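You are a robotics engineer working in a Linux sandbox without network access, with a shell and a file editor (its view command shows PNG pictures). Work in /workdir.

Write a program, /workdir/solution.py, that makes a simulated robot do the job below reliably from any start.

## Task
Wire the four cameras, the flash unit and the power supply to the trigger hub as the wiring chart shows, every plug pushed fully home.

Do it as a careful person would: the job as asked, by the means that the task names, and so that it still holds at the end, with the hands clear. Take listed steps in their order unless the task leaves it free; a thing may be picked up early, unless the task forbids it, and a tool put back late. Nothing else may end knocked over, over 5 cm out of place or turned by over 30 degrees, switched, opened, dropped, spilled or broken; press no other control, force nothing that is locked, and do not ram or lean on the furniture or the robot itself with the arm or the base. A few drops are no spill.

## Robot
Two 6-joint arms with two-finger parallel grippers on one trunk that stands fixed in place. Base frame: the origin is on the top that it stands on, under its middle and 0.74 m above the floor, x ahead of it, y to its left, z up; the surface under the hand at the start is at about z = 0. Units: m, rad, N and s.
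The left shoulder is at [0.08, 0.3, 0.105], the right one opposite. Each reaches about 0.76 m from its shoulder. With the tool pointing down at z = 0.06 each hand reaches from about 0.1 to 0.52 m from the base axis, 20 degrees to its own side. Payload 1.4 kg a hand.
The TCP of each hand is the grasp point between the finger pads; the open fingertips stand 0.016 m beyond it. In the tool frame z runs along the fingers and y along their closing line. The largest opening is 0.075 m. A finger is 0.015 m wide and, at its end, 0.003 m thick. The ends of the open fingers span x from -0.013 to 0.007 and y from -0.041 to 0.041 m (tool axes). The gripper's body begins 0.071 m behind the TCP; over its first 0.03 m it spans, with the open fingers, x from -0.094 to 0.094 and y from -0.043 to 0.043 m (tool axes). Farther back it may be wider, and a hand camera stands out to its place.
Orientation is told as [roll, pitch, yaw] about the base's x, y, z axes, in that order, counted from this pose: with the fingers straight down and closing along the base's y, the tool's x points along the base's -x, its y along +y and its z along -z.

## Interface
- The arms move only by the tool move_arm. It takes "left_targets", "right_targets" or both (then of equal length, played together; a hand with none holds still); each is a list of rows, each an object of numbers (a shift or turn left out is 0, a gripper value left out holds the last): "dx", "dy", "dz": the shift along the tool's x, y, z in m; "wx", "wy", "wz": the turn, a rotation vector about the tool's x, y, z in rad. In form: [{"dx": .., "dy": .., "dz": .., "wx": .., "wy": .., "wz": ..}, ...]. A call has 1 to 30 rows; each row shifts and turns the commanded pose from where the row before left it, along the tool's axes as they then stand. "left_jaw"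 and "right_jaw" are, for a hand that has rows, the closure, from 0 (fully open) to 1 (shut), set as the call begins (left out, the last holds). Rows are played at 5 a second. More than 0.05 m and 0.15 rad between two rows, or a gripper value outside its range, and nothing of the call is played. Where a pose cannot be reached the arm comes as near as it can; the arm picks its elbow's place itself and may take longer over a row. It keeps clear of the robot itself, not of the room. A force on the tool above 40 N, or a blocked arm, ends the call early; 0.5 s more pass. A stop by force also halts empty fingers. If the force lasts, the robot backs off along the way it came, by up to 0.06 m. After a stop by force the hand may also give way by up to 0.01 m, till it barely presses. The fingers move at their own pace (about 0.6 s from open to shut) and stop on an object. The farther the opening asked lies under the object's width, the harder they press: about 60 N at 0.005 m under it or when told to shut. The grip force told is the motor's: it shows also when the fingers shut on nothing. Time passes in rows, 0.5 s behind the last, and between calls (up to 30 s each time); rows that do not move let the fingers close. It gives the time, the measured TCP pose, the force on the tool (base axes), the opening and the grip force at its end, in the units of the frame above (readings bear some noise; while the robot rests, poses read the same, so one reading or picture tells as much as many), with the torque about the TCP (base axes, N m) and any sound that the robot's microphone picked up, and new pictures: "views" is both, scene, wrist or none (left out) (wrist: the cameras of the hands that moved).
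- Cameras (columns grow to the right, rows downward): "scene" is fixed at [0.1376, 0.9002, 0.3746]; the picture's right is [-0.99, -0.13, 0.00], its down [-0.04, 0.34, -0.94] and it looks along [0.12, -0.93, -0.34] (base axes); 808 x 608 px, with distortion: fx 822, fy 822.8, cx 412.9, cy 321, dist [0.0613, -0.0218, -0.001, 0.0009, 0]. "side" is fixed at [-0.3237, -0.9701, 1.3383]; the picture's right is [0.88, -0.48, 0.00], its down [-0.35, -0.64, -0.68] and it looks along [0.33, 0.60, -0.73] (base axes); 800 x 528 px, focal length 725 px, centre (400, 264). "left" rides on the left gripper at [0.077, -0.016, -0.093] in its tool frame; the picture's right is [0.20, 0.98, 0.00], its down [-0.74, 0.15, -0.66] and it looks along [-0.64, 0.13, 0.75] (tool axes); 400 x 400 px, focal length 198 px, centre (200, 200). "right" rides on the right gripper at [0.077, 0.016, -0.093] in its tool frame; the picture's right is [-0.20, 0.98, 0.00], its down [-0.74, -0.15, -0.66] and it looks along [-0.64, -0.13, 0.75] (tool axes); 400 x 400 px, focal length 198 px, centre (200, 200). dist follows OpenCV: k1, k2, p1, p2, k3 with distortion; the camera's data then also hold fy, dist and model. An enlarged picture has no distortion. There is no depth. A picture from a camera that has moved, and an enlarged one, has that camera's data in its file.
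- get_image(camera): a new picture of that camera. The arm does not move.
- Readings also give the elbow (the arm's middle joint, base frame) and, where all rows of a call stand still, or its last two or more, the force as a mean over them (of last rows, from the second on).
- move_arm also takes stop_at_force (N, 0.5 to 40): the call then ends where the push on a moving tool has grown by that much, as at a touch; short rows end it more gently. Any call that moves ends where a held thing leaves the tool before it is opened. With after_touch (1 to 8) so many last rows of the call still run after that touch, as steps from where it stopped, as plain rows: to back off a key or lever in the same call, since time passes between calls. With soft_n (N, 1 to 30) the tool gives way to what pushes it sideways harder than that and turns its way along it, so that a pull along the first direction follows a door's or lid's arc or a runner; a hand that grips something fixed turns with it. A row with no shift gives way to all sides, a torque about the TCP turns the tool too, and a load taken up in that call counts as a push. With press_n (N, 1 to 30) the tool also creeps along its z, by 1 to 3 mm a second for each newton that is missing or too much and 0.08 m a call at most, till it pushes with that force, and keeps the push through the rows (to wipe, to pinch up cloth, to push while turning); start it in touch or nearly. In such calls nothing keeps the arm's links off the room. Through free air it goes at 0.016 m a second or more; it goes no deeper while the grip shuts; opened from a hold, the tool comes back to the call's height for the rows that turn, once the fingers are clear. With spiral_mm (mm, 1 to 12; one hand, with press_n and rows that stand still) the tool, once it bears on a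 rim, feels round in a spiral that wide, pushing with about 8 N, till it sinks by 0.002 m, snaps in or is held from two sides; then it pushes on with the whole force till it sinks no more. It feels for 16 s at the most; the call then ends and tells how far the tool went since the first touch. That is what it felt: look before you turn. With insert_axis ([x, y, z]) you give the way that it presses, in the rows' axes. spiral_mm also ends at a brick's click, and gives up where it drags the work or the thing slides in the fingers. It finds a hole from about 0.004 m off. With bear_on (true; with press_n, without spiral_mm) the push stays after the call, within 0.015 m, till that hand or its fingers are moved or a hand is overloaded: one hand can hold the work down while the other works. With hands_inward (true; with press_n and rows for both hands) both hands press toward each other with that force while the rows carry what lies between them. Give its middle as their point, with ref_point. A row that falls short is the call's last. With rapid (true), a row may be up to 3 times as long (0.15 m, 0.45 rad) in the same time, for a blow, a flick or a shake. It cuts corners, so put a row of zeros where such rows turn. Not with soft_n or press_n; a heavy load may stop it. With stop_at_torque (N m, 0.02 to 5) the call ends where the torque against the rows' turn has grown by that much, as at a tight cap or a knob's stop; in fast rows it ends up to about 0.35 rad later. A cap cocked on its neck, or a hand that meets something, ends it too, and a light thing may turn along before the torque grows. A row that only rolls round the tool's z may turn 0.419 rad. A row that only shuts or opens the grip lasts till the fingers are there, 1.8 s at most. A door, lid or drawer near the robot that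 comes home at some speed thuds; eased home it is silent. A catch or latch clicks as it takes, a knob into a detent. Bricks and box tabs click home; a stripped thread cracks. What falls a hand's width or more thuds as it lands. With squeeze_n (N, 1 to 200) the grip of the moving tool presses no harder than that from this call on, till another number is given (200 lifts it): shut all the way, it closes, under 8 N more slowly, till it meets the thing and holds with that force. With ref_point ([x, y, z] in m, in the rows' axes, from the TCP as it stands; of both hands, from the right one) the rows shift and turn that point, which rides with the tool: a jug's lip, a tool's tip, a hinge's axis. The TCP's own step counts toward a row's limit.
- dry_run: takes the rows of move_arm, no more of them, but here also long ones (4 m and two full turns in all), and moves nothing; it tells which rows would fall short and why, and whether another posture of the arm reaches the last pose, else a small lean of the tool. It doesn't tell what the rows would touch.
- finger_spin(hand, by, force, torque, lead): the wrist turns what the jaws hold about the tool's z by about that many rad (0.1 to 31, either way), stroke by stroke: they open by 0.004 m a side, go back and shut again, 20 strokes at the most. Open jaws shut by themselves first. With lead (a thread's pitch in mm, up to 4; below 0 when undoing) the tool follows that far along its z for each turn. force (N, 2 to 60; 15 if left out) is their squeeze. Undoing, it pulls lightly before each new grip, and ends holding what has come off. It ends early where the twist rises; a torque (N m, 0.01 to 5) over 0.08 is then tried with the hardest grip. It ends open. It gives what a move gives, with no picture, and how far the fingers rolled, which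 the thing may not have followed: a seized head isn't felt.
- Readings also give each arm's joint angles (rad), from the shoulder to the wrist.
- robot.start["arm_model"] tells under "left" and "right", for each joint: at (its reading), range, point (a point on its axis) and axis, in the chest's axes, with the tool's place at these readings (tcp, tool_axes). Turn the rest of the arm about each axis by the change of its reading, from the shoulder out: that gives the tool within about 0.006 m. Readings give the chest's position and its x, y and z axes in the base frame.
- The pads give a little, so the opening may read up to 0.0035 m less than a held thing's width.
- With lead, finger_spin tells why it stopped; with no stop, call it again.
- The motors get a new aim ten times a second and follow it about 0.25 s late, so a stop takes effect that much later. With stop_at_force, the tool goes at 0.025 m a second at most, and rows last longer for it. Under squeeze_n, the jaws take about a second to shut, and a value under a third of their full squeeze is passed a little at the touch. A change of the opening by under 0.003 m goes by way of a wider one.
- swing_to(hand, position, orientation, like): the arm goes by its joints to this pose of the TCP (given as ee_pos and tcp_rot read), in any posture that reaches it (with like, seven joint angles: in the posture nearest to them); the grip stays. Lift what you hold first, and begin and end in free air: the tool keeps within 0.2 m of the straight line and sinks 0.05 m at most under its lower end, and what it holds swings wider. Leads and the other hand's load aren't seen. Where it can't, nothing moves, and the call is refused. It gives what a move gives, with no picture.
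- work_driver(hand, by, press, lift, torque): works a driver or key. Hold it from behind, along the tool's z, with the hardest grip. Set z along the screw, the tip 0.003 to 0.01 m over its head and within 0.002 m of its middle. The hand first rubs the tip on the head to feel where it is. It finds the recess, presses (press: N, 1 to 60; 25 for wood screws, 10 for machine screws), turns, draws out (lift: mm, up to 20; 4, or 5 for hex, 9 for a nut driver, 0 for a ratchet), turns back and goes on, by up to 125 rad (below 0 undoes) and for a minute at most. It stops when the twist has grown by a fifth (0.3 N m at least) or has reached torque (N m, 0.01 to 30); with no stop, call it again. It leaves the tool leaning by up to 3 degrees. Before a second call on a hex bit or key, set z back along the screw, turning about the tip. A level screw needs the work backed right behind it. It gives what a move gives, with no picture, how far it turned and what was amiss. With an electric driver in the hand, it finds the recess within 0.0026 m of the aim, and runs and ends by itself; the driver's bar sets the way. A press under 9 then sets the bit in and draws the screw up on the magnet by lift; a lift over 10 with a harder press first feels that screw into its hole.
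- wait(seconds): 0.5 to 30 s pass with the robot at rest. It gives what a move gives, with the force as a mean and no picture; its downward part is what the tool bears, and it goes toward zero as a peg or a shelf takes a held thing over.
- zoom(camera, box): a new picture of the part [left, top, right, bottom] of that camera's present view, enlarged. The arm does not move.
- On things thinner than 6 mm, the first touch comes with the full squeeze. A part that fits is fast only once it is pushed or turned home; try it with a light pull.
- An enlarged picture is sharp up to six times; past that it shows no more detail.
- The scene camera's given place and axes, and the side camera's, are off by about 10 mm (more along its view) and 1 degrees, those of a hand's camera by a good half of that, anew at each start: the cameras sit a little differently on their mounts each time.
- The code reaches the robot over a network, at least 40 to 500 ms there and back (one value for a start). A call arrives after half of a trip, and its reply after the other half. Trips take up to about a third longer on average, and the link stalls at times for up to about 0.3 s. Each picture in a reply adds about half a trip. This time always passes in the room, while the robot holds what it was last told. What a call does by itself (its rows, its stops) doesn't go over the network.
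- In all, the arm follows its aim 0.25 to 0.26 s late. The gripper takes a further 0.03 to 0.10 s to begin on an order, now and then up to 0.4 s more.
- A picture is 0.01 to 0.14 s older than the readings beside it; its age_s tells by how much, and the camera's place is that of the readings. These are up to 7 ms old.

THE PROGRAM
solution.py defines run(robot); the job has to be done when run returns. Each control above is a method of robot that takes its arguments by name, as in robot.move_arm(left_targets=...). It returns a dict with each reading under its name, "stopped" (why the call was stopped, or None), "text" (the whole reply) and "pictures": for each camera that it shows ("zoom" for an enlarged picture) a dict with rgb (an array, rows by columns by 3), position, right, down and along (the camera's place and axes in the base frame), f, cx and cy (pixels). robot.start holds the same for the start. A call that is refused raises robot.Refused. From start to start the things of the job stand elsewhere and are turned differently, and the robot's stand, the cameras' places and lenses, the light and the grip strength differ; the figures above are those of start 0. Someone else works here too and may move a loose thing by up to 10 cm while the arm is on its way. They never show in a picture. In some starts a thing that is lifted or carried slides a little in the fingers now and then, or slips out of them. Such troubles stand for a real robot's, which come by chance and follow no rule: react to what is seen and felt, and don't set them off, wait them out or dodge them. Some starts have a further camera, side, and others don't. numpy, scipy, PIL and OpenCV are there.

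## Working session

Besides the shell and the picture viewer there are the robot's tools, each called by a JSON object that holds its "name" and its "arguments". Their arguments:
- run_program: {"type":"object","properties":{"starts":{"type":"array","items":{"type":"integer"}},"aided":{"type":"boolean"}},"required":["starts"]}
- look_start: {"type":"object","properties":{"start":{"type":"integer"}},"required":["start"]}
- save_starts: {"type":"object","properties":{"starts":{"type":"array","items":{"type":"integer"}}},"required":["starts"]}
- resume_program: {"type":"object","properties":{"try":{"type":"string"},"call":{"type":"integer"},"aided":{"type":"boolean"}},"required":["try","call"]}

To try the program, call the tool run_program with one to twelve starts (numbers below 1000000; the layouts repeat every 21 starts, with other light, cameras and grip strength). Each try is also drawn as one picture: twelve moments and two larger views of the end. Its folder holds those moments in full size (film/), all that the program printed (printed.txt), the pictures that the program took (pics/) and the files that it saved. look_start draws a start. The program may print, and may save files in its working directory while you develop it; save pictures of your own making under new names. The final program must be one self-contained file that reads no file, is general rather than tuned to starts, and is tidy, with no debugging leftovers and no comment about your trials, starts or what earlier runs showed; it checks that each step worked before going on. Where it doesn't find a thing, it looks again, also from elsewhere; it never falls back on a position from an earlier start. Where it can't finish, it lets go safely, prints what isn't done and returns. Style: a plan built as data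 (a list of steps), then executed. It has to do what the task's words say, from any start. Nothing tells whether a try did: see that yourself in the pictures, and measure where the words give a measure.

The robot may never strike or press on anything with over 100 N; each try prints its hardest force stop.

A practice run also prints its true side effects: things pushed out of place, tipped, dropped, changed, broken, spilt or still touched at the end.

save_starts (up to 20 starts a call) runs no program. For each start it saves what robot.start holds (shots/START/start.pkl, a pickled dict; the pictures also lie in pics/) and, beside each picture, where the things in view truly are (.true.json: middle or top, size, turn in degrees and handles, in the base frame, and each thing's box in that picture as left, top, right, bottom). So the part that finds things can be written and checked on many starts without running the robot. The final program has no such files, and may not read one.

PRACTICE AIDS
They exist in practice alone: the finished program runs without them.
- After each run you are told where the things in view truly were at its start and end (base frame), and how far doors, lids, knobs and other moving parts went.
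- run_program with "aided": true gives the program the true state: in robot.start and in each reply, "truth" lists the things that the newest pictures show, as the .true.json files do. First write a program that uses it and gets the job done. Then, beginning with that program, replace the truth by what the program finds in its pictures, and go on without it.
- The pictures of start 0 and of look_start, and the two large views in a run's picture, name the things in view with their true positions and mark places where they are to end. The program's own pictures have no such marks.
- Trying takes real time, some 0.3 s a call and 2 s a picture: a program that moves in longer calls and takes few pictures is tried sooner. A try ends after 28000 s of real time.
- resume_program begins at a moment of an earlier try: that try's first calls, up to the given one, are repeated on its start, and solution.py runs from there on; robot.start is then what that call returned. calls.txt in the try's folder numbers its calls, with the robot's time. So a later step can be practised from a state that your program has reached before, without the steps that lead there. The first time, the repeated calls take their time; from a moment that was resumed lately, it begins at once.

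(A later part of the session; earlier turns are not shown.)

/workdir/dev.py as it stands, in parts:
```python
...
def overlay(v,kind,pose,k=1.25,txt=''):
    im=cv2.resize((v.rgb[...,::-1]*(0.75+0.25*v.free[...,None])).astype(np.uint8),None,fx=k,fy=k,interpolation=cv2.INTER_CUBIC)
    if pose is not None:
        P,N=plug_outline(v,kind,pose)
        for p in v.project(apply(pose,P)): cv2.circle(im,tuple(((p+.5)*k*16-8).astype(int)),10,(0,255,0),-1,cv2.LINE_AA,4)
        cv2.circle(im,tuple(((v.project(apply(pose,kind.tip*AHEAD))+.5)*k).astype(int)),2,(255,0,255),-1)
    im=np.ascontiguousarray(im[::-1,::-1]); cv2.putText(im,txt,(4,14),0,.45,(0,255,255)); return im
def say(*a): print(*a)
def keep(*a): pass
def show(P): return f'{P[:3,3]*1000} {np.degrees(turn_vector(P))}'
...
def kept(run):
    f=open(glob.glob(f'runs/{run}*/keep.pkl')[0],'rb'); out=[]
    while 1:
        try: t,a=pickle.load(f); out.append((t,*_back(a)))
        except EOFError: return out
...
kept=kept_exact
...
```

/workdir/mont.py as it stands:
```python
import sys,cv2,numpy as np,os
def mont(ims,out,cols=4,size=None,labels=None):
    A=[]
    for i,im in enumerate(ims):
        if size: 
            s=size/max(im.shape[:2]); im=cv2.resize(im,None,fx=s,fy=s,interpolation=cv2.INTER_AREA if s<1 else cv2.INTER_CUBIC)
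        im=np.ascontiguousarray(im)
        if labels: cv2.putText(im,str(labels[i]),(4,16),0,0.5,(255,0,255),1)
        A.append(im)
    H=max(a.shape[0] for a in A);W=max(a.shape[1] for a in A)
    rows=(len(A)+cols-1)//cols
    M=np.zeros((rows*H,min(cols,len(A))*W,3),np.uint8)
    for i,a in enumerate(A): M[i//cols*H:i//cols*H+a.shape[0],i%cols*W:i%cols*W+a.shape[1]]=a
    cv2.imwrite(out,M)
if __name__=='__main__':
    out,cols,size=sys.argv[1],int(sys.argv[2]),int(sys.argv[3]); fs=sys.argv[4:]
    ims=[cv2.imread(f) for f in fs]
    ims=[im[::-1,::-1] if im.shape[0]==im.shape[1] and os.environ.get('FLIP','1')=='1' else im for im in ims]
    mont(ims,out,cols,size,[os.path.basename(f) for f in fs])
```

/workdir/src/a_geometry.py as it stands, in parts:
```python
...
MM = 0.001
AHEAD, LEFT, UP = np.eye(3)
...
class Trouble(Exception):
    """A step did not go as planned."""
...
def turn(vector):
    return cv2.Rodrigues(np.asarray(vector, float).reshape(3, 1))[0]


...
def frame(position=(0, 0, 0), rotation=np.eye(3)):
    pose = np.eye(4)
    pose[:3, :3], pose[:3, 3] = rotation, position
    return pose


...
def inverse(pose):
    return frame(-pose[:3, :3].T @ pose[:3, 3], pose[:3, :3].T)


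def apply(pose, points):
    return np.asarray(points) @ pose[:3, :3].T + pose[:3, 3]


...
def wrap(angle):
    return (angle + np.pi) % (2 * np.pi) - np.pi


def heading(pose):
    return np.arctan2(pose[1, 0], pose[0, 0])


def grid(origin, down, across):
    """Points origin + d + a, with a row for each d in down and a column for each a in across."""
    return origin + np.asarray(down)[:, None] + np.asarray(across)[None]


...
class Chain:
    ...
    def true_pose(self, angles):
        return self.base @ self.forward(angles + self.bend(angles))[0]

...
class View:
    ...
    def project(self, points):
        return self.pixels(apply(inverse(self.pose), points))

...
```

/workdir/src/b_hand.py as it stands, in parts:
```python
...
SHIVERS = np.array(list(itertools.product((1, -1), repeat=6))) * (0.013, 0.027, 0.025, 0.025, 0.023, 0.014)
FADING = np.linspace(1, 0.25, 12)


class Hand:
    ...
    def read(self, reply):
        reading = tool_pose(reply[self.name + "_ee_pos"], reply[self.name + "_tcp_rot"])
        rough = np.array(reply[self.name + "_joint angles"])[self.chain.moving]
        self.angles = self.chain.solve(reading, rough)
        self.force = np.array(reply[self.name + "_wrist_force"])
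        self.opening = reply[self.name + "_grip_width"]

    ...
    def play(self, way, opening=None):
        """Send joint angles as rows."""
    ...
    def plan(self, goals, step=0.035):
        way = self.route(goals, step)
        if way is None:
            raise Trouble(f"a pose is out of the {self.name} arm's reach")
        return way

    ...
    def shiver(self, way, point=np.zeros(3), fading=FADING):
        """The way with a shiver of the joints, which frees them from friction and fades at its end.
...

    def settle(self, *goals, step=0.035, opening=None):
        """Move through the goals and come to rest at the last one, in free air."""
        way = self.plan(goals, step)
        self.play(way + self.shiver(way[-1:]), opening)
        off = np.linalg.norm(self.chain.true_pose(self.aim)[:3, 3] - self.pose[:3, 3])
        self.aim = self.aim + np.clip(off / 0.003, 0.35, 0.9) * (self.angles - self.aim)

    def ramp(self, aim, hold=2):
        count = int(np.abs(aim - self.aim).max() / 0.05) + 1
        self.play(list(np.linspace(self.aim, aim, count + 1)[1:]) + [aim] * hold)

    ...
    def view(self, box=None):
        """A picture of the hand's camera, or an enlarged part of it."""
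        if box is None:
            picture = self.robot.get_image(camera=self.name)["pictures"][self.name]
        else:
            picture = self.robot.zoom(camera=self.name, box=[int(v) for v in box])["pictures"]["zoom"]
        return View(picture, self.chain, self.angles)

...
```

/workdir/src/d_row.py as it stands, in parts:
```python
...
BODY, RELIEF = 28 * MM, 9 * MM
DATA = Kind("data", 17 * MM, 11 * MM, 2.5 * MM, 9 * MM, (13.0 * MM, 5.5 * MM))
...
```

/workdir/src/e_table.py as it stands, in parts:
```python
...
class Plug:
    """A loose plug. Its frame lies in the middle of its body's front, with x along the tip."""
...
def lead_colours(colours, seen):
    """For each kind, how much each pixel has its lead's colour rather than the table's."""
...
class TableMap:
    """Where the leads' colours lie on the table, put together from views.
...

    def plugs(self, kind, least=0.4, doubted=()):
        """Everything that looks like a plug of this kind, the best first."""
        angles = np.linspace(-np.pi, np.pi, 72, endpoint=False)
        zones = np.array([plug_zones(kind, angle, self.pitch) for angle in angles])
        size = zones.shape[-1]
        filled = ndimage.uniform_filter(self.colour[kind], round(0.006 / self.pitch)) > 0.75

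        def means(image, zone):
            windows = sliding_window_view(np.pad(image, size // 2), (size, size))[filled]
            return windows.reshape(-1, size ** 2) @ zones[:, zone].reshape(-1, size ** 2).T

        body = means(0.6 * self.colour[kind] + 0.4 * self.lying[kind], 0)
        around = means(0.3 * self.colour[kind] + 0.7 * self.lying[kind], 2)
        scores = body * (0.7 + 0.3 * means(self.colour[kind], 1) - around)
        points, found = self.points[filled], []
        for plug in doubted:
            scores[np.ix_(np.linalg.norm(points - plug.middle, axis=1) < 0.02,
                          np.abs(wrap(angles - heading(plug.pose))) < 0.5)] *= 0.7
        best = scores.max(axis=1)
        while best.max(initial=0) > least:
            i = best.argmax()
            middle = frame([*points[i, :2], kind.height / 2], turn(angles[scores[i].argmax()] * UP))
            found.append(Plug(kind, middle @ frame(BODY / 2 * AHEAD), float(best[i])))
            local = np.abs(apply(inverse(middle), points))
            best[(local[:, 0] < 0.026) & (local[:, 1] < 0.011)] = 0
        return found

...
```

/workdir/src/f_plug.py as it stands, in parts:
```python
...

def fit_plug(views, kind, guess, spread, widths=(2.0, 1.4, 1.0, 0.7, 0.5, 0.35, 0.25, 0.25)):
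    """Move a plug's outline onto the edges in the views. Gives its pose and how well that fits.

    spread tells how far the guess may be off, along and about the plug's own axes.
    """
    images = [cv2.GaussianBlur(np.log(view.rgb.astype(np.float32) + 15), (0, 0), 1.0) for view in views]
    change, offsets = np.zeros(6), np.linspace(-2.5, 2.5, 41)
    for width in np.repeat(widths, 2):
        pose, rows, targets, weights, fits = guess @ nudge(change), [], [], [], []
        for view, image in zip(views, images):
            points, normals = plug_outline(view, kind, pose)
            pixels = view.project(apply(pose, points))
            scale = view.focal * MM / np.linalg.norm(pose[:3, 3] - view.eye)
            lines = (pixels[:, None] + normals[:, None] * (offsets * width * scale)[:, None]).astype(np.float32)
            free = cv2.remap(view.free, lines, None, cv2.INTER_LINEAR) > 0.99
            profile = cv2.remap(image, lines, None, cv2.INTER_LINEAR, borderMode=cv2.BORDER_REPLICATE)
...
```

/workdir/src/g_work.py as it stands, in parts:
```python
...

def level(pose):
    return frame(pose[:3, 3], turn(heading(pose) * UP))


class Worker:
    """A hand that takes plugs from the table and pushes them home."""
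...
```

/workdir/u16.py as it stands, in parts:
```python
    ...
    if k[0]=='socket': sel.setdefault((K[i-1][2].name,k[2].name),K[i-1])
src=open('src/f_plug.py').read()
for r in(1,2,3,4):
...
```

```bash
cd /workdir && cat > u25.py <<'E'
from dev import *
def search(view,kind,pose):
    middle=apply(pose,-BODY/2*AHEAD)
    found=TableMap([view],middle[:2]-0.045,middle[:2]+0.045,0.8*MM,0.007).plugs(kind,0.3)
    guesses=[p.pose for p in found if np.linalg.norm(p.middle-middle)<0.025][:2]+[pose]
    R=[]
    for g in guesses:
        for roll in ((0,np.pi/2) if kind is DATA else (0,)):
            gg=g@frame((0,0,0.003*(roll>0)),turn(roll*AHEAD))
            R.append(fit_plug([view],kind,gg,(0.003,0.003,0.002,0.2,0.08,0.1),(3.0,2.0,1.4,1.0,0.7,0.5,0.35,0.25,0.25)))
    return R,found
if __name__=='__main__':
  out=[]
  for run in sys.argv[2:]:
    K=kept(run)
    for i,e in enumerate(K):
        if e[0] in sys.argv[1].split(','):
            t=time.time(); R,f=search(*e[1:4]); p,s=max(R,key=lambda r:r[1])
            print(run,i,e[2].name,[round(x.score,2) for x in f[:2]],[round(r[1],2) for r in R],show(inverse(e[3])@p),round(time.time()-t,1))
            out.append(overlay(e[1],e[2],p,0.8,f'{run[-3:]} {i} {s:.2f}'))
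  mont(out[:20],'v/a.png',4)
E
rm -f v/a.png; python u25.py hover 028_start0 028_start1 | cut -c1-170; python u25.py lost 028_start0 028_start1
```

```text
028_start0 2 data [0.99] [0.52, 0.34, 0.52, 0.38] [0.23 0.13 1.46] [-0.81 -4.42  0.4 ] 0.6
028_start0 9 data [0.98] [0.56, 0.38, 0.56, 0.39] [-0.08  0.03  0.12] [-0.13 -0.22  0.07] 0.5
028_start0 16 data [0.99] [0.58, 0.39, 0.58, 0.4] [ 0.48 -0.11  0.47] [ 0.96 -3.13 -0.67] 0.6
028_start0 23 data [0.99] [0.65, 0.41, 0.65, 0.4] [-0.08 -0.01  0.06] [ 0.09 -0.05  0.  ] 0.7
028_start0 30 data [0.98] [0.48, 0.35, 0.5, 0.35] [ 1.1  -0.12  0.9 ] [-2.8  -5.02 -1.3 ] 0.5
028_start0 37 data [0.84, 0.52] [0.62, 0.34, 0.28, 0.33, 0.64, 0.44] [-1.59 -0.13  0.58] [1.63 1.85 0.46] 0.8
028_start0 46 data [0.42, 0.4] [0.27, 0.32, 0.25, 0.21, 0.23, 0.32] [-0.6   2.98 -0.34] [69.63 14.41 10.22] 0.8
028_start0 58 data [0.44, 0.34] [0.19, 0.22] [-0.04  2.72  2.85] [105.54  -0.66  -0.02] 0.3
028_start1 2 data [0.99] [0.54, 0.4, 0.53, 0.39] [-0.07 -0.01  0.07] [ 0.09 -0.07 -0.01] 0.6
028_start1 5 data [0.99, 0.47] [0.53, 0.36, 0.54, 0.36] [ 1.    0.05 -0.17] [ 0.68 -2.9  -0.16] 0.5
028_start1 8 data [0.99] [0.64, 0.46, 0.64, 0.47] [ 0.42  0.01 -0.22] [-0.16 -0.32 -0.11] 0.5
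028_start1 27 data [0.77, 0.68] [0.3, 0.38, 0.31, 0.55] [-3.29 -2.07 -0.98] [93.15  1.72 -0.24] 0.6
028_start1 32 data [0.94, 0.71] [0.64, 0.33, 0.64, 0.34] [-1.3  -0.09  0.32] [0.75 1.63 0.39] 0.6
028_start1 40 power [1.0, 0.37] [0.65, 0.65] [ 0.6   0.02 -0.36] [ 0.03 -0.14 -0.03] 0.4
028_start1 47 power [0.98, 0.46] [0.66, 0.2, 0.66] [ 0.59  0.01 -0.34] [-0.08 -0.41 -0.05] 0.4
028_start1 54 data [0.83] [0.51, 0.33, 0.51, 0.34] [ 0.67  0.07 -0.31] [-0.04 -0.6   0.05] 0.5
028_start1 65 data [0.97] [0.66, 0.39, 0.67, 0.37] [ 0.25  0.02 -0.1 ] [-0.01 -0.12 -0.14] 0.5
028_start1 69 data [1.0] [0.66, 0.41, 0.66, 0.4] [ 0.11  0.   -0.04] [ 0.07 -0.12 -0.01] 0.7
028_start1 76 data [0.99] [0.54, 0.37, 0.55, 0.36] [ 0.94  0.03 -0.17] [-0.27 -2.47 -0.2 ] 0.6
028_start1 83 data [0.97] [0.64, 0.34, 0.65, 0.4] [ 0.22 -0.04 -0.09] [-0.18 -0.19 -0.08] 0.8
028_start1 90 data [0.98] [0.65, 0.38, 0.65, 0.43] [-1.25 -0.04  0.18] [0.25 1.85 0.03] 0.5
028_start1 97 data [0.98] [0.61, 0.37, 0.62, 0.36] [ 0.53  0.07 -0.23] [ 0.59 -0.63  0.01] 0.5
028_start1 100 data [1.0] [0.64, 0.37, 0.64, 0.21] [ 0.69  0.04 -0.33] [ 0.13 -0.71 -0.03] 0.6
028_start1 103 data [0.98] [0.71, 0.34, 0.71, 0.39] [-0.45  0.02  0.25] [-0.29  0.22 -0.07] 0.6
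028_start1 110 sync [0.98, 0.39] [0.82, 0.46, 0.83] [-0.19 -0.02  0.14] [-0.23 -0.09 -0.05] 0.4
028_start1 117 sync [0.98, 0.52] [0.8, 0.28, 0.81] [-0.76  0.06  0.53] [-0.1  -0.36  0.04] 0.5
028_start1 124 sync [0.99, 0.49] [0.81, 0.29, 0.81] [-0.64  0.03  0.45] [-0.11 -0.26 -0.03] 0.4
028_start0 50 data [0.53, 0.4] [0.26, 0.38, 0.08, 0.09, 0.22, 0.21] [-15.11   5.82   2.06] [ 23.84  94.97 128.66] 0.9
028_start0 52 data [0.53, 0.39] [0.28, 0.39, 0.09, 0.08, 0.21, 0.2] [-17.74   5.33   1.86] [ 24.13  94.81 129.94] 0.9
028_start0 54 data [0.79, 0.47] [0.49, 0.4, 0.11, 0.14, 0.28, 0.28] [-8.44 -4.76  1.84] [  -2.41  -12.42 -154.61] 0.9
028_start0 56 data [0.77, 0.45] [0.27, 0.34, 0.27, 0.18, 0.29, 0.32] [17.25  2.64 -1.98] [125.15  20.11  -6.58] 0.8
028_start0 61 data [0.43, 0.41] [0.25, 0.39, 0.23, 0.53] [-1.21  4.15  3.72] [91.86 13.32  3.29] 0.6
028_start1 15 data [0.73, 0.68] [0.19, 0.19, 0.32, 0.38, 0.32, 0.58] [0.5  4.87 1.92] [88.26  2.66 -2.26] 1.1
028_start1 17 data [0.72, 0.68] [0.21, 0.24, 0.3, 0.34, 0.27, 0.53] [-0.36  4.78  2.03] [88.64  1.47 -1.05] 1.2
028_start1 19 data [0.71, 0.69] [0.19, 0.26, 0.31, 0.34, 0.19, 0.16] [19.74 10.56  2.87] [85.31 10.03  5.82] 1.2
028_start1 21 data [0.75, 0.73] [0.22, 0.26, 0.12, 0.1, 0.22, 0.16] [-29.01  -4.55   3.19] [  22.56  -97.76 -130.11] 1.1
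028_start1 23 data [0.53, 0.41] [0.31, 0.37, 0.12, 0.33] [-37.94   9.11  -2.79] [ 20.38  94.94 140.  ] 0.5
028_start1 25 data [0.52, 0.42] [0.16, 0.36, 0.12, 0.33] [-37.48   9.13  -2.55] [ 22.64 100.19 136.38] 0.6
```

View /workdir/v/a.png

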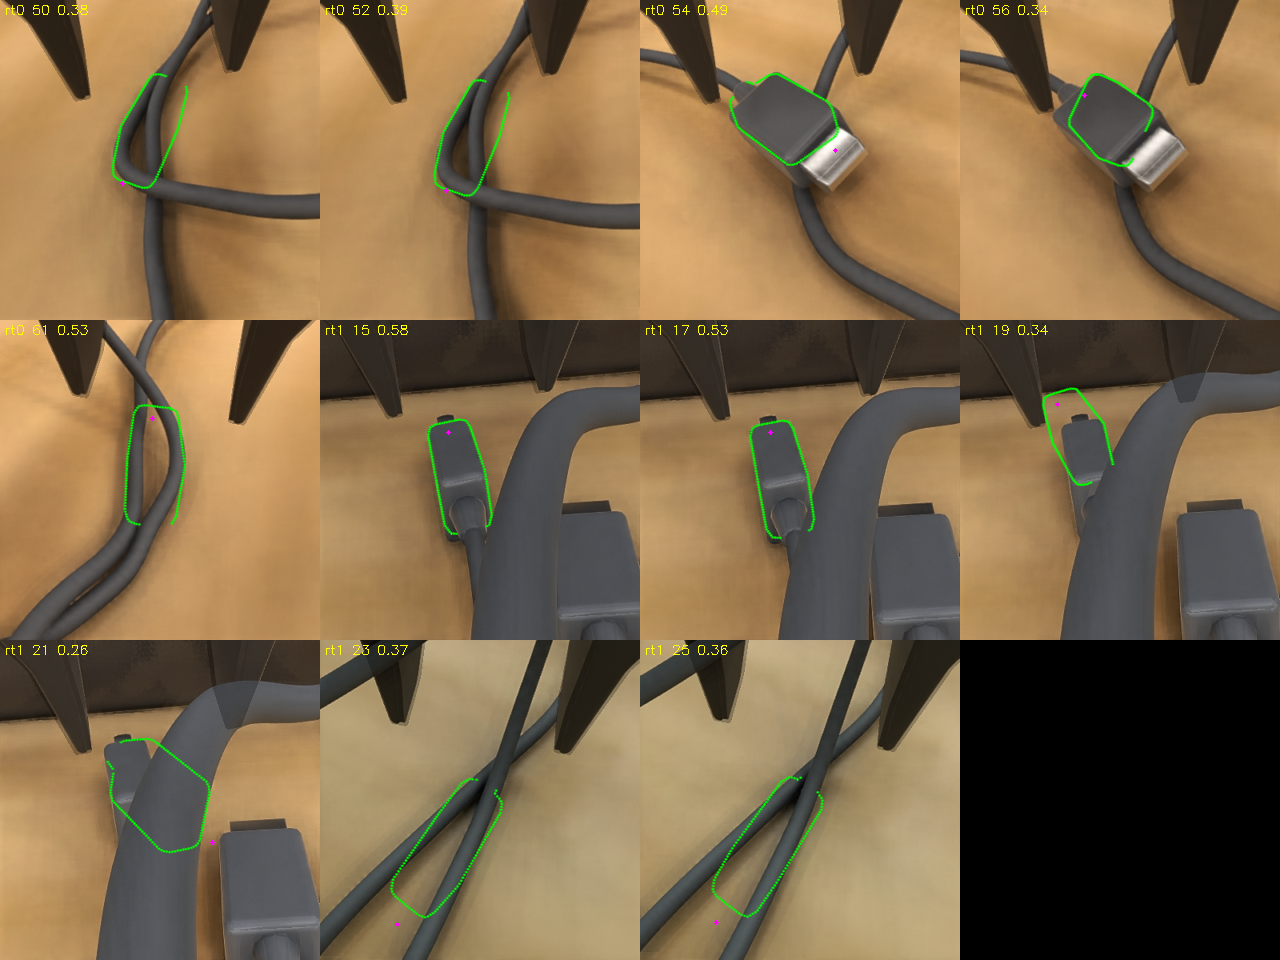

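```bash
cd /workdir && cat > pk.py <<'E'
from dev import *
K=kept(sys.argv[1]); out=[]
for i in map(int,sys.argv[2:]):
    e=K[i]
    if e[0]=='socket':
        im=overlay(e[1],None,None,0.8,f'{i} socket'); p=(e[1].project(e[3])+.5)*0.8; cv2.circle(im,(int(319-p[0]),int(319-p[1])),3,(0,255,0),1); out.append(im)
    else: out.append(overlay(e[1],e[2],e[3],0.8,f'{i} {e[0]}'))
mont(out,'v/a.png',4)
E
rm -f v/a.png; python pk.py 028_start1 65 66 67 69; sed -n '/ 9[0-9][0-9]\.[0-9]* s/p' runs/028_start1/calls.txt | head -5; head -3 runs/028_start1/calls.txt | cut -c1-200
```

```text
499 902.0 s move_arm
500 905.4 s move_arm
501 908.8 s move_arm
502 914.0 s move_arm
503 915.6 s move_arm
1 1.0 s move_arm
2 5.0 s move_arm
3 5.1 s get_image
```

View /workdir/v/a.png

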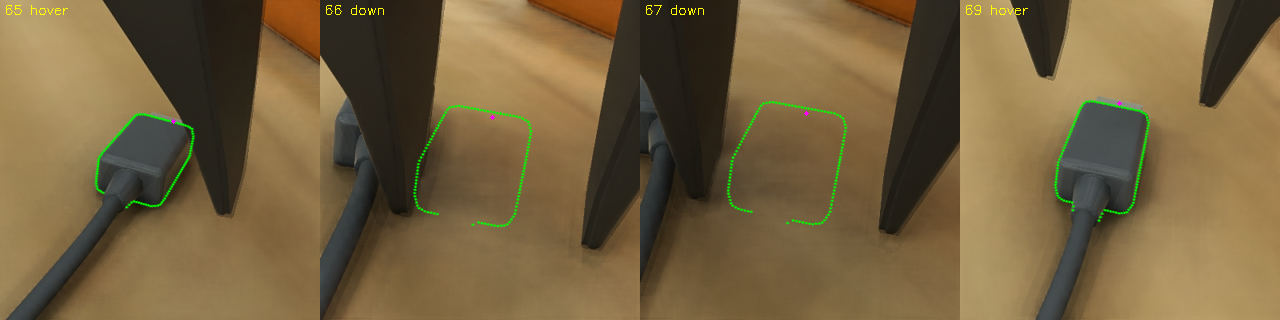

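```bash
cd /workdir && cp -r src old/src_028 && python - <<'E'
s=open('src/b_hand.py').read()
a=s.index('    def settle('); b=s.index('    def ramp(')
s=s[:a]+'''    def settle(self, *goals, step=0.035, opening=None, laden=False):
        """Move through the goals and come to rest at the last one, in free air.

        What the arm then misses its aim by is made up for in the moves that follow,
        unless it is so much that the thing in the hand must be caught somewhere.
        """
        for _ in range(3):
            way = self.plan(goals, step)
            self.play(way + self.shiver(way[-1:]), opening)
            off = np.linalg.norm(self.chain.true_pose(self.aim)[:3, 3] - self.pose[:3, 3])
            if off > 0.003: say('      lag', round(off * 1000, 1), laden, self.force)  #DBG
            if laden and off > SNAG:
                raise Trouble("the lead is caught")
            self.aim = self.aim + np.clip(off / 0.003, 0.35, 0.9) * (self.angles - self.aim)
            if off < SNAG:
                break
            goals = goals[-1:]

'''+s[b:]
s=s.replace("FADING = np.linspace(1, 0.25, 12)\n","FADING = np.linspace(1, 0.25, 12)\nSNAG = 6.5 * MM  # more than a free arm misses its aim by\n")
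open('src/b_hand.py','w').write(s)

s=open('src/e_table.py').read()
s=s.replace('''    def plugs(self, kind, least=0.4, doubted=()):
        """Everything that looks like a plug of this kind, the best first."""''','''    def plugs(self, kind, least=0.4, hints=()):
        """Everything that looks like a plug of this kind, the best first.

        hints are plugs, each with a factor for how much more likely one is to lie just so.
        """''')
s=s.replace('''        for plug in doubted:
            scores[np.ix_(np.linalg.norm(points - plug.middle, axis=1) < 0.02,
                          np.abs(wrap(angles - heading(plug.pose))) < 0.5)] *= 0.7
''','''        for plug, factor in hints:
            scores[np.ix_(np.linalg.norm(points - plug.middle, axis=1) < 0.015,
                          np.abs(wrap(angles - heading(plug.pose))) < 0.5)] *= factor
''')
open('src/e_table.py','w').write(s)

s=open('src/f_plug.py').read()
s=s.rstrip('\n')+'''


def find_plug(view, plug):
    """The pose of a loose plug in a close view of where it should be, or None."""
    kind, middle = plug.kind, plug.middle[:2]
    found = TableMap([view], middle - 0.055, middle + 0.055, 0.8 * MM, 0.007).plugs(kind, 0.3)
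    guesses = [other.pose for other in found if np.linalg.norm(other.middle - plug.middle) < 0.025][:2]
    guesses.append(level(plug.pose))
    if kind is DATA:
        guesses += [guess @ frame(0.003 * UP, turn(np.pi / 2 * AHEAD)) for guess in guesses]
    colour = lead_colours(view.rgb.astype(np.float32), view.free > 0.5)[kind]
    inside = np.array(list(itertools.product(np.linspace(-0.9, -0.1, 9), *[np.linspace(-0.3, 0.3, 5)] * 2)))
    options = []
    for guess in guesses:
        pose, fit = fit_plug([view], kind, guess, (0.003, 0.003, 0.002, 0.2, 0.08, 0.1), 3.0)
        pixels = view.project(apply(pose, inside * (BODY, kind.width, kind.height)))
        filled = np.mean(ndimage.map_coordinates(colour, pixels.T[::-1], order=1) > 0.3)
        options.append((fit * filled ** 3, pose))
    score, pose = max(options, key=lambda option: option[0])
    say('   hover', show(inverse(plug.pose) @ pose), 'z', round(pose[2, 3] * 1000, 1), [round(float(o[0]), 2) for o in options]); keep('hover' if score > 0.25 else 'lost', view, kind, pose if score > 0.25 else plug.pose)  #DBG
    return pose if score > 0.25 else None


'''
s=s.replace("def fit_plug(views, kind, guess, spread, widths=(2.0, 1.4, 1.0, 0.7, 0.5, 0.35, 0.25, 0.25)):","def fit_plug(views, kind, guess, spread, reach=2.0):")
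s=s.replace('''    spread tells how far the guess may be off, along and about the plug's own axes.
''','''    spread tells how far the guess may be off, along and about the plug's own axes;
    edges draw the outline from about reach mm away.
''')
s=s.replace("    for width in np.repeat(widths, 2):","    for width in np.r_[np.geomspace(reach, 0.25, 14), 0.25, 0.25]:")
open('src/f_plug.py','w').write(s)

s=open('src/a_geometry.py').read()
s=s.replace('''def grid(origin''','''def level(pose):
    return frame(pose[:3, 3], turn(heading(pose) * UP))


def grid(origin''')
open('src/a_geometry.py','w').write(s)
s=open('src/g_work.py').read()
s=s.replace('''def level(pose):
    return frame(pose[:3, 3], turn(heading(pose) * UP))


''','')
open('src/g_work.py','w').write(s)
E
cat > u25.py <<'E'
from dev import *
out=[]
for run in sys.argv[2:]:
    K=kept(run)
    for i,e in enumerate(K):
        if e[0] in sys.argv[1].split(','):
            print(run[-3:],i,e[2].name,end=' '); p=find_plug(e[1],Plug(e[2],e[3],1))
            out.append(overlay(e[1],e[2],p,0.8,f'{run[-3:]} {i}'))
mont(out[:20],'v/a.png',4)
E
python u25.py hover,lost 028_start0 028_start1 028_start2| cut -c1-170
```

```text
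rt0 2 data    hover [0.45 0.11 1.37] [-0.64 -4.7   0.41] z 8.1 [0.52, 0.52, 0.32, 0.26]
rt0 9 data    hover [-0.36  0.03  0.24] [-0.29  0.13 -0.04] z 6.7 [0.56, 0.56, 0.38, 0.38]
rt0 16 data    hover [ 0.15 -0.14  0.59] [ 1.28 -2.47 -0.53] z 8.3 [0.58, 0.58, 0.38, 0.4]
rt0 23 data    hover [-0.21  0.    0.13] [0.27 0.1  0.14] z 6.3 [0.65, 0.65, 0.41, 0.4]
rt0 30 data    hover [ 1.03 -0.13  0.93] [-2.51 -4.86 -1.25] z 7.1 [0.48, 0.5, 0.34, 0.35]
rt0 37 data    hover [-1.32 -0.09  0.48] [1.29 1.51 0.43] z 5.2 [0.62, 0.63, 0.13, 0.29]
rt0 46 data    hover [-0.83  2.63 -1.18] [71.27 13.87 10.79] z 4.1 [0.0, 0.01, 0.01, 0.09, 0.03, 0.12]
rt0 50 data    hover [-14.79   5.65   1.99] [ 23.83  94.6  130.21] z 7.5 [0.01, 0.0, 0.01, 0.1, 0.01, 0.05]
rt0 52 data    hover [-17.76   5.37   1.79] [ 24.39  95.18 130.03] z 7.3 [0.01, 0.02, 0.0, 0.11, 0.07, 0.06]
rt0 54 data    hover [-8.16 -4.83  1.68] [  -2.33  -12.3  -154.42] z 7.2 [0.49, 0.0, 0.21, 0.38, 0.08, 0.24]
rt0 56 data    hover [1.62 2.41 5.03] [103.91  18.6   -3.61] z 10.5 [0.27, 0.24, 0.22, 0.25, 0.12, 0.29]
rt0 58 data    hover [-4.74  4.85 -2.98] [  18.57 -115.69 -105.26] z 3.6 [0.02, 0.01, 0.08, 0.06]
rt0 61 data    hover [-1.16  4.16  3.67] [91.9  13.37  3.21] z 9.2 [0.02, 0.04]
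rt1 2 data    hover [ 0.34 -0.03 -0.13] [-0.69 -0.53 -0.17] z 5.4 [0.55, 0.48, 0.39, 0.38]
rt1 5 data    hover [ 0.75  0.05 -0.1 ] [ 0.66 -2.28 -0.12] z 7.0 [0.53, 0.54, 0.23, 0.38]
rt1 8 data    hover [-0.28 -0.01  0.15] [0.22 0.23 0.05] z 6.0 [0.64, 0.64, 0.45, 0.45]
rt1 15 data    hover [0.51 4.88 1.92] [88.34  2.6  -2.2 ] z 7.4 [0.18, 0.26, 0.17, 0.22, 0.37, 0.58]
rt1 17 data    hover [-0.41  4.8   2.08] [88.77  1.28 -0.84] z 7.6 [0.15, 0.21, 0.15, 0.16, 0.29, 0.53]
rt1 19 data    hover [-37.36  -3.14   5.91] [  25.95 -102.73 -129.5 ] z 11.4 [0.2, 0.05, 0.17, 0.26, 0.14, 0.14]
rt1 21 data    hover [-32.19  -3.79   4.52] [  23.07 -100.77 -129.33] z 10.0 [0.19, 0.05, 0.21, 0.27, 0.15, 0.15]
rt1 23 data    hover [-9.06 -5.52  1.19] [ 11.91 113.62 134.25] z 6.7 [0.04, 0.01, 0.03, 0.04, 0.06, 0.05]
rt1 25 data    hover [ 2.58 -0.76  6.09] [98.57 -4.96 -7.36] z 11.6 [0.02, 0.03, 0.05, 0.05]
rt1 27 data    hover [-3.29 -2.08 -1.01] [93.14  1.93 -0.48] z 4.1 [0.16, 0.09, 0.16, 0.2, 0.1, 0.55]
rt1 32 data    hover [-1.63 -0.16  0.5 ] [0.64 1.54 0.34] z 5.3 [0.63, 0.63, 0.33, 0.32]
rt1 40 power    hover [-0.22 -0.02  0.06] [0.38 0.53 0.03] z 5.5 [0.65, 0.65]
rt1 47 power    hover [ 0.55 -0.02 -0.36] [-0.18 -0.16 -0.09] z 4.6 [0.66, 0.04, 0.66]
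rt1 54 data    hover [ 0.74  0.08 -0.34] [-0.07 -0.69  0.06] z 6.4 [0.29, 0.29, 0.27, 0.26]
rt1 65 data    hover [ 0.3   0.03 -0.12] [-0.08 -0.19 -0.18] z 6.3 [0.66, 0.67, 0.37, 0.36]
rt1 69 data    hover [-0.05  0.    0.04] [0.17 0.   0.02] z 6.3 [0.66, 0.66, 0.4, 0.41]
rt1 76 data    hover [ 0.72 -0.01 -0.1 ] [-0.81 -2.   -0.24] z 7.0 [0.54, 0.54, 0.37, 0.36]
rt1 83 data    hover [ 0.22 -0.04 -0.09] [-0.15 -0.19 -0.08] z 6.1 [0.64, 0.65, 0.33, 0.33]
rt1 90 data    hover [-2.07 -0.17  0.47] [ 0.06  2.26 -0.21] z 4.6 [0.66, 0.64, 0.34, 0.3]
rt1 97 data    hover [ 0.46  0.07 -0.21] [ 0.61 -0.55  0.02] z 6.0 [0.62, 0.62, 0.37, 0.36]
rt1 100 data    hover [ 0.67  0.04 -0.32] [ 0.15 -0.67 -0.03] z 5.7 [0.64, 0.64, 0.36, 0.17]
rt1 103 data    hover [-0.3   0.02  0.17] [-0.22  0.14 -0.05] z 6.7 [0.71, 0.71, 0.34, 0.39]
rt1 110 sync    hover [-0.23 -0.01  0.15] [-0.11 -0.02 -0.05] z 6.9 [0.82, 0.83]
rt1 117 sync    hover [ 0.07 -0.09  0.06] [-2.74 -0.51 -0.3 ] z 6.2 [0.79, 0.08, 0.78]
rt1 124 sync    hover [-0.91  0.04  0.56] [-0.42  0.16 -0.09] z 6.7 [0.77, 0.08, 0.78]
rt2 2 data    hover [-0.32 -0.05  0.26] [0.25 0.   0.02] z 6.3 [0.49, 0.46, 0.31, 0.32]
rt2 9 data    hover [ 0.29 -0.02 -0.11] [-0.07 -0.3  -0.18] z 6.2 [0.59, 0.59, 0.36, 0.36]
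rt2 16 data    hover [ 0.65  0.01 -0.1 ] [-2.34 -1.76 -0.48] z 7.1 [0.51, 0.1, 0.51, 0.36, 0.17, 0.35]
rt2 25 data    hover [ 1.01  0.1  -0.38] [-0.3  -0.84 -0.19] z 6.0 [0.59, 0.59, 0.38, 0.21]
rt2 28 data    hover [1.31 0.07 0.01] [-0.87 -2.69 -0.36] z 6.3 [0.5, 0.51, 0.31, 0.32]
rt2 35 data    hover [0.93 0.04 0.88] [ 0.27 -4.15  0.38] z 7.4 [0.6, 0.61, 0.39, 0.41]
rt2 42 data    hover [ 0.38  0.02 -0.16] [ 0.04 -0.43  0.18] z 6.0 [0.7, 0.71, 0.42, 0.42]
rt2 49 data    hover [0.47 0.03 0.03] [ 0.22 -1.35  0.05] z 7.2 [0.52, 0.52, 0.31, 0.34]
rt2 58 data    hover [ 0.35  0.01 -0.09] [ 0.19 -0.48  0.21] z 6.2 [0.63, 0.63, 0.37, 0.38]
rt2 65 power    hover [-0.2   0.01  0.02] [0.47 0.62 0.16] z 5.7 [0.56, 0.55]
rt2 72 power    hover [-0.78 -0.02  0.32] [1.16 0.95 0.27] z 6.4 [0.58, 0.58]
rt2 79 sync    hover [-0.05 -0.    0.05] [-0.02 -0.06 -0.02] z 6.4 [0.86, 0.86]
rt2 86 sync    hover [-0.56  0.04  0.32] [-0.31  0.18 -0.08] z 5.7 [0.75, 0.08, 0.76]
```

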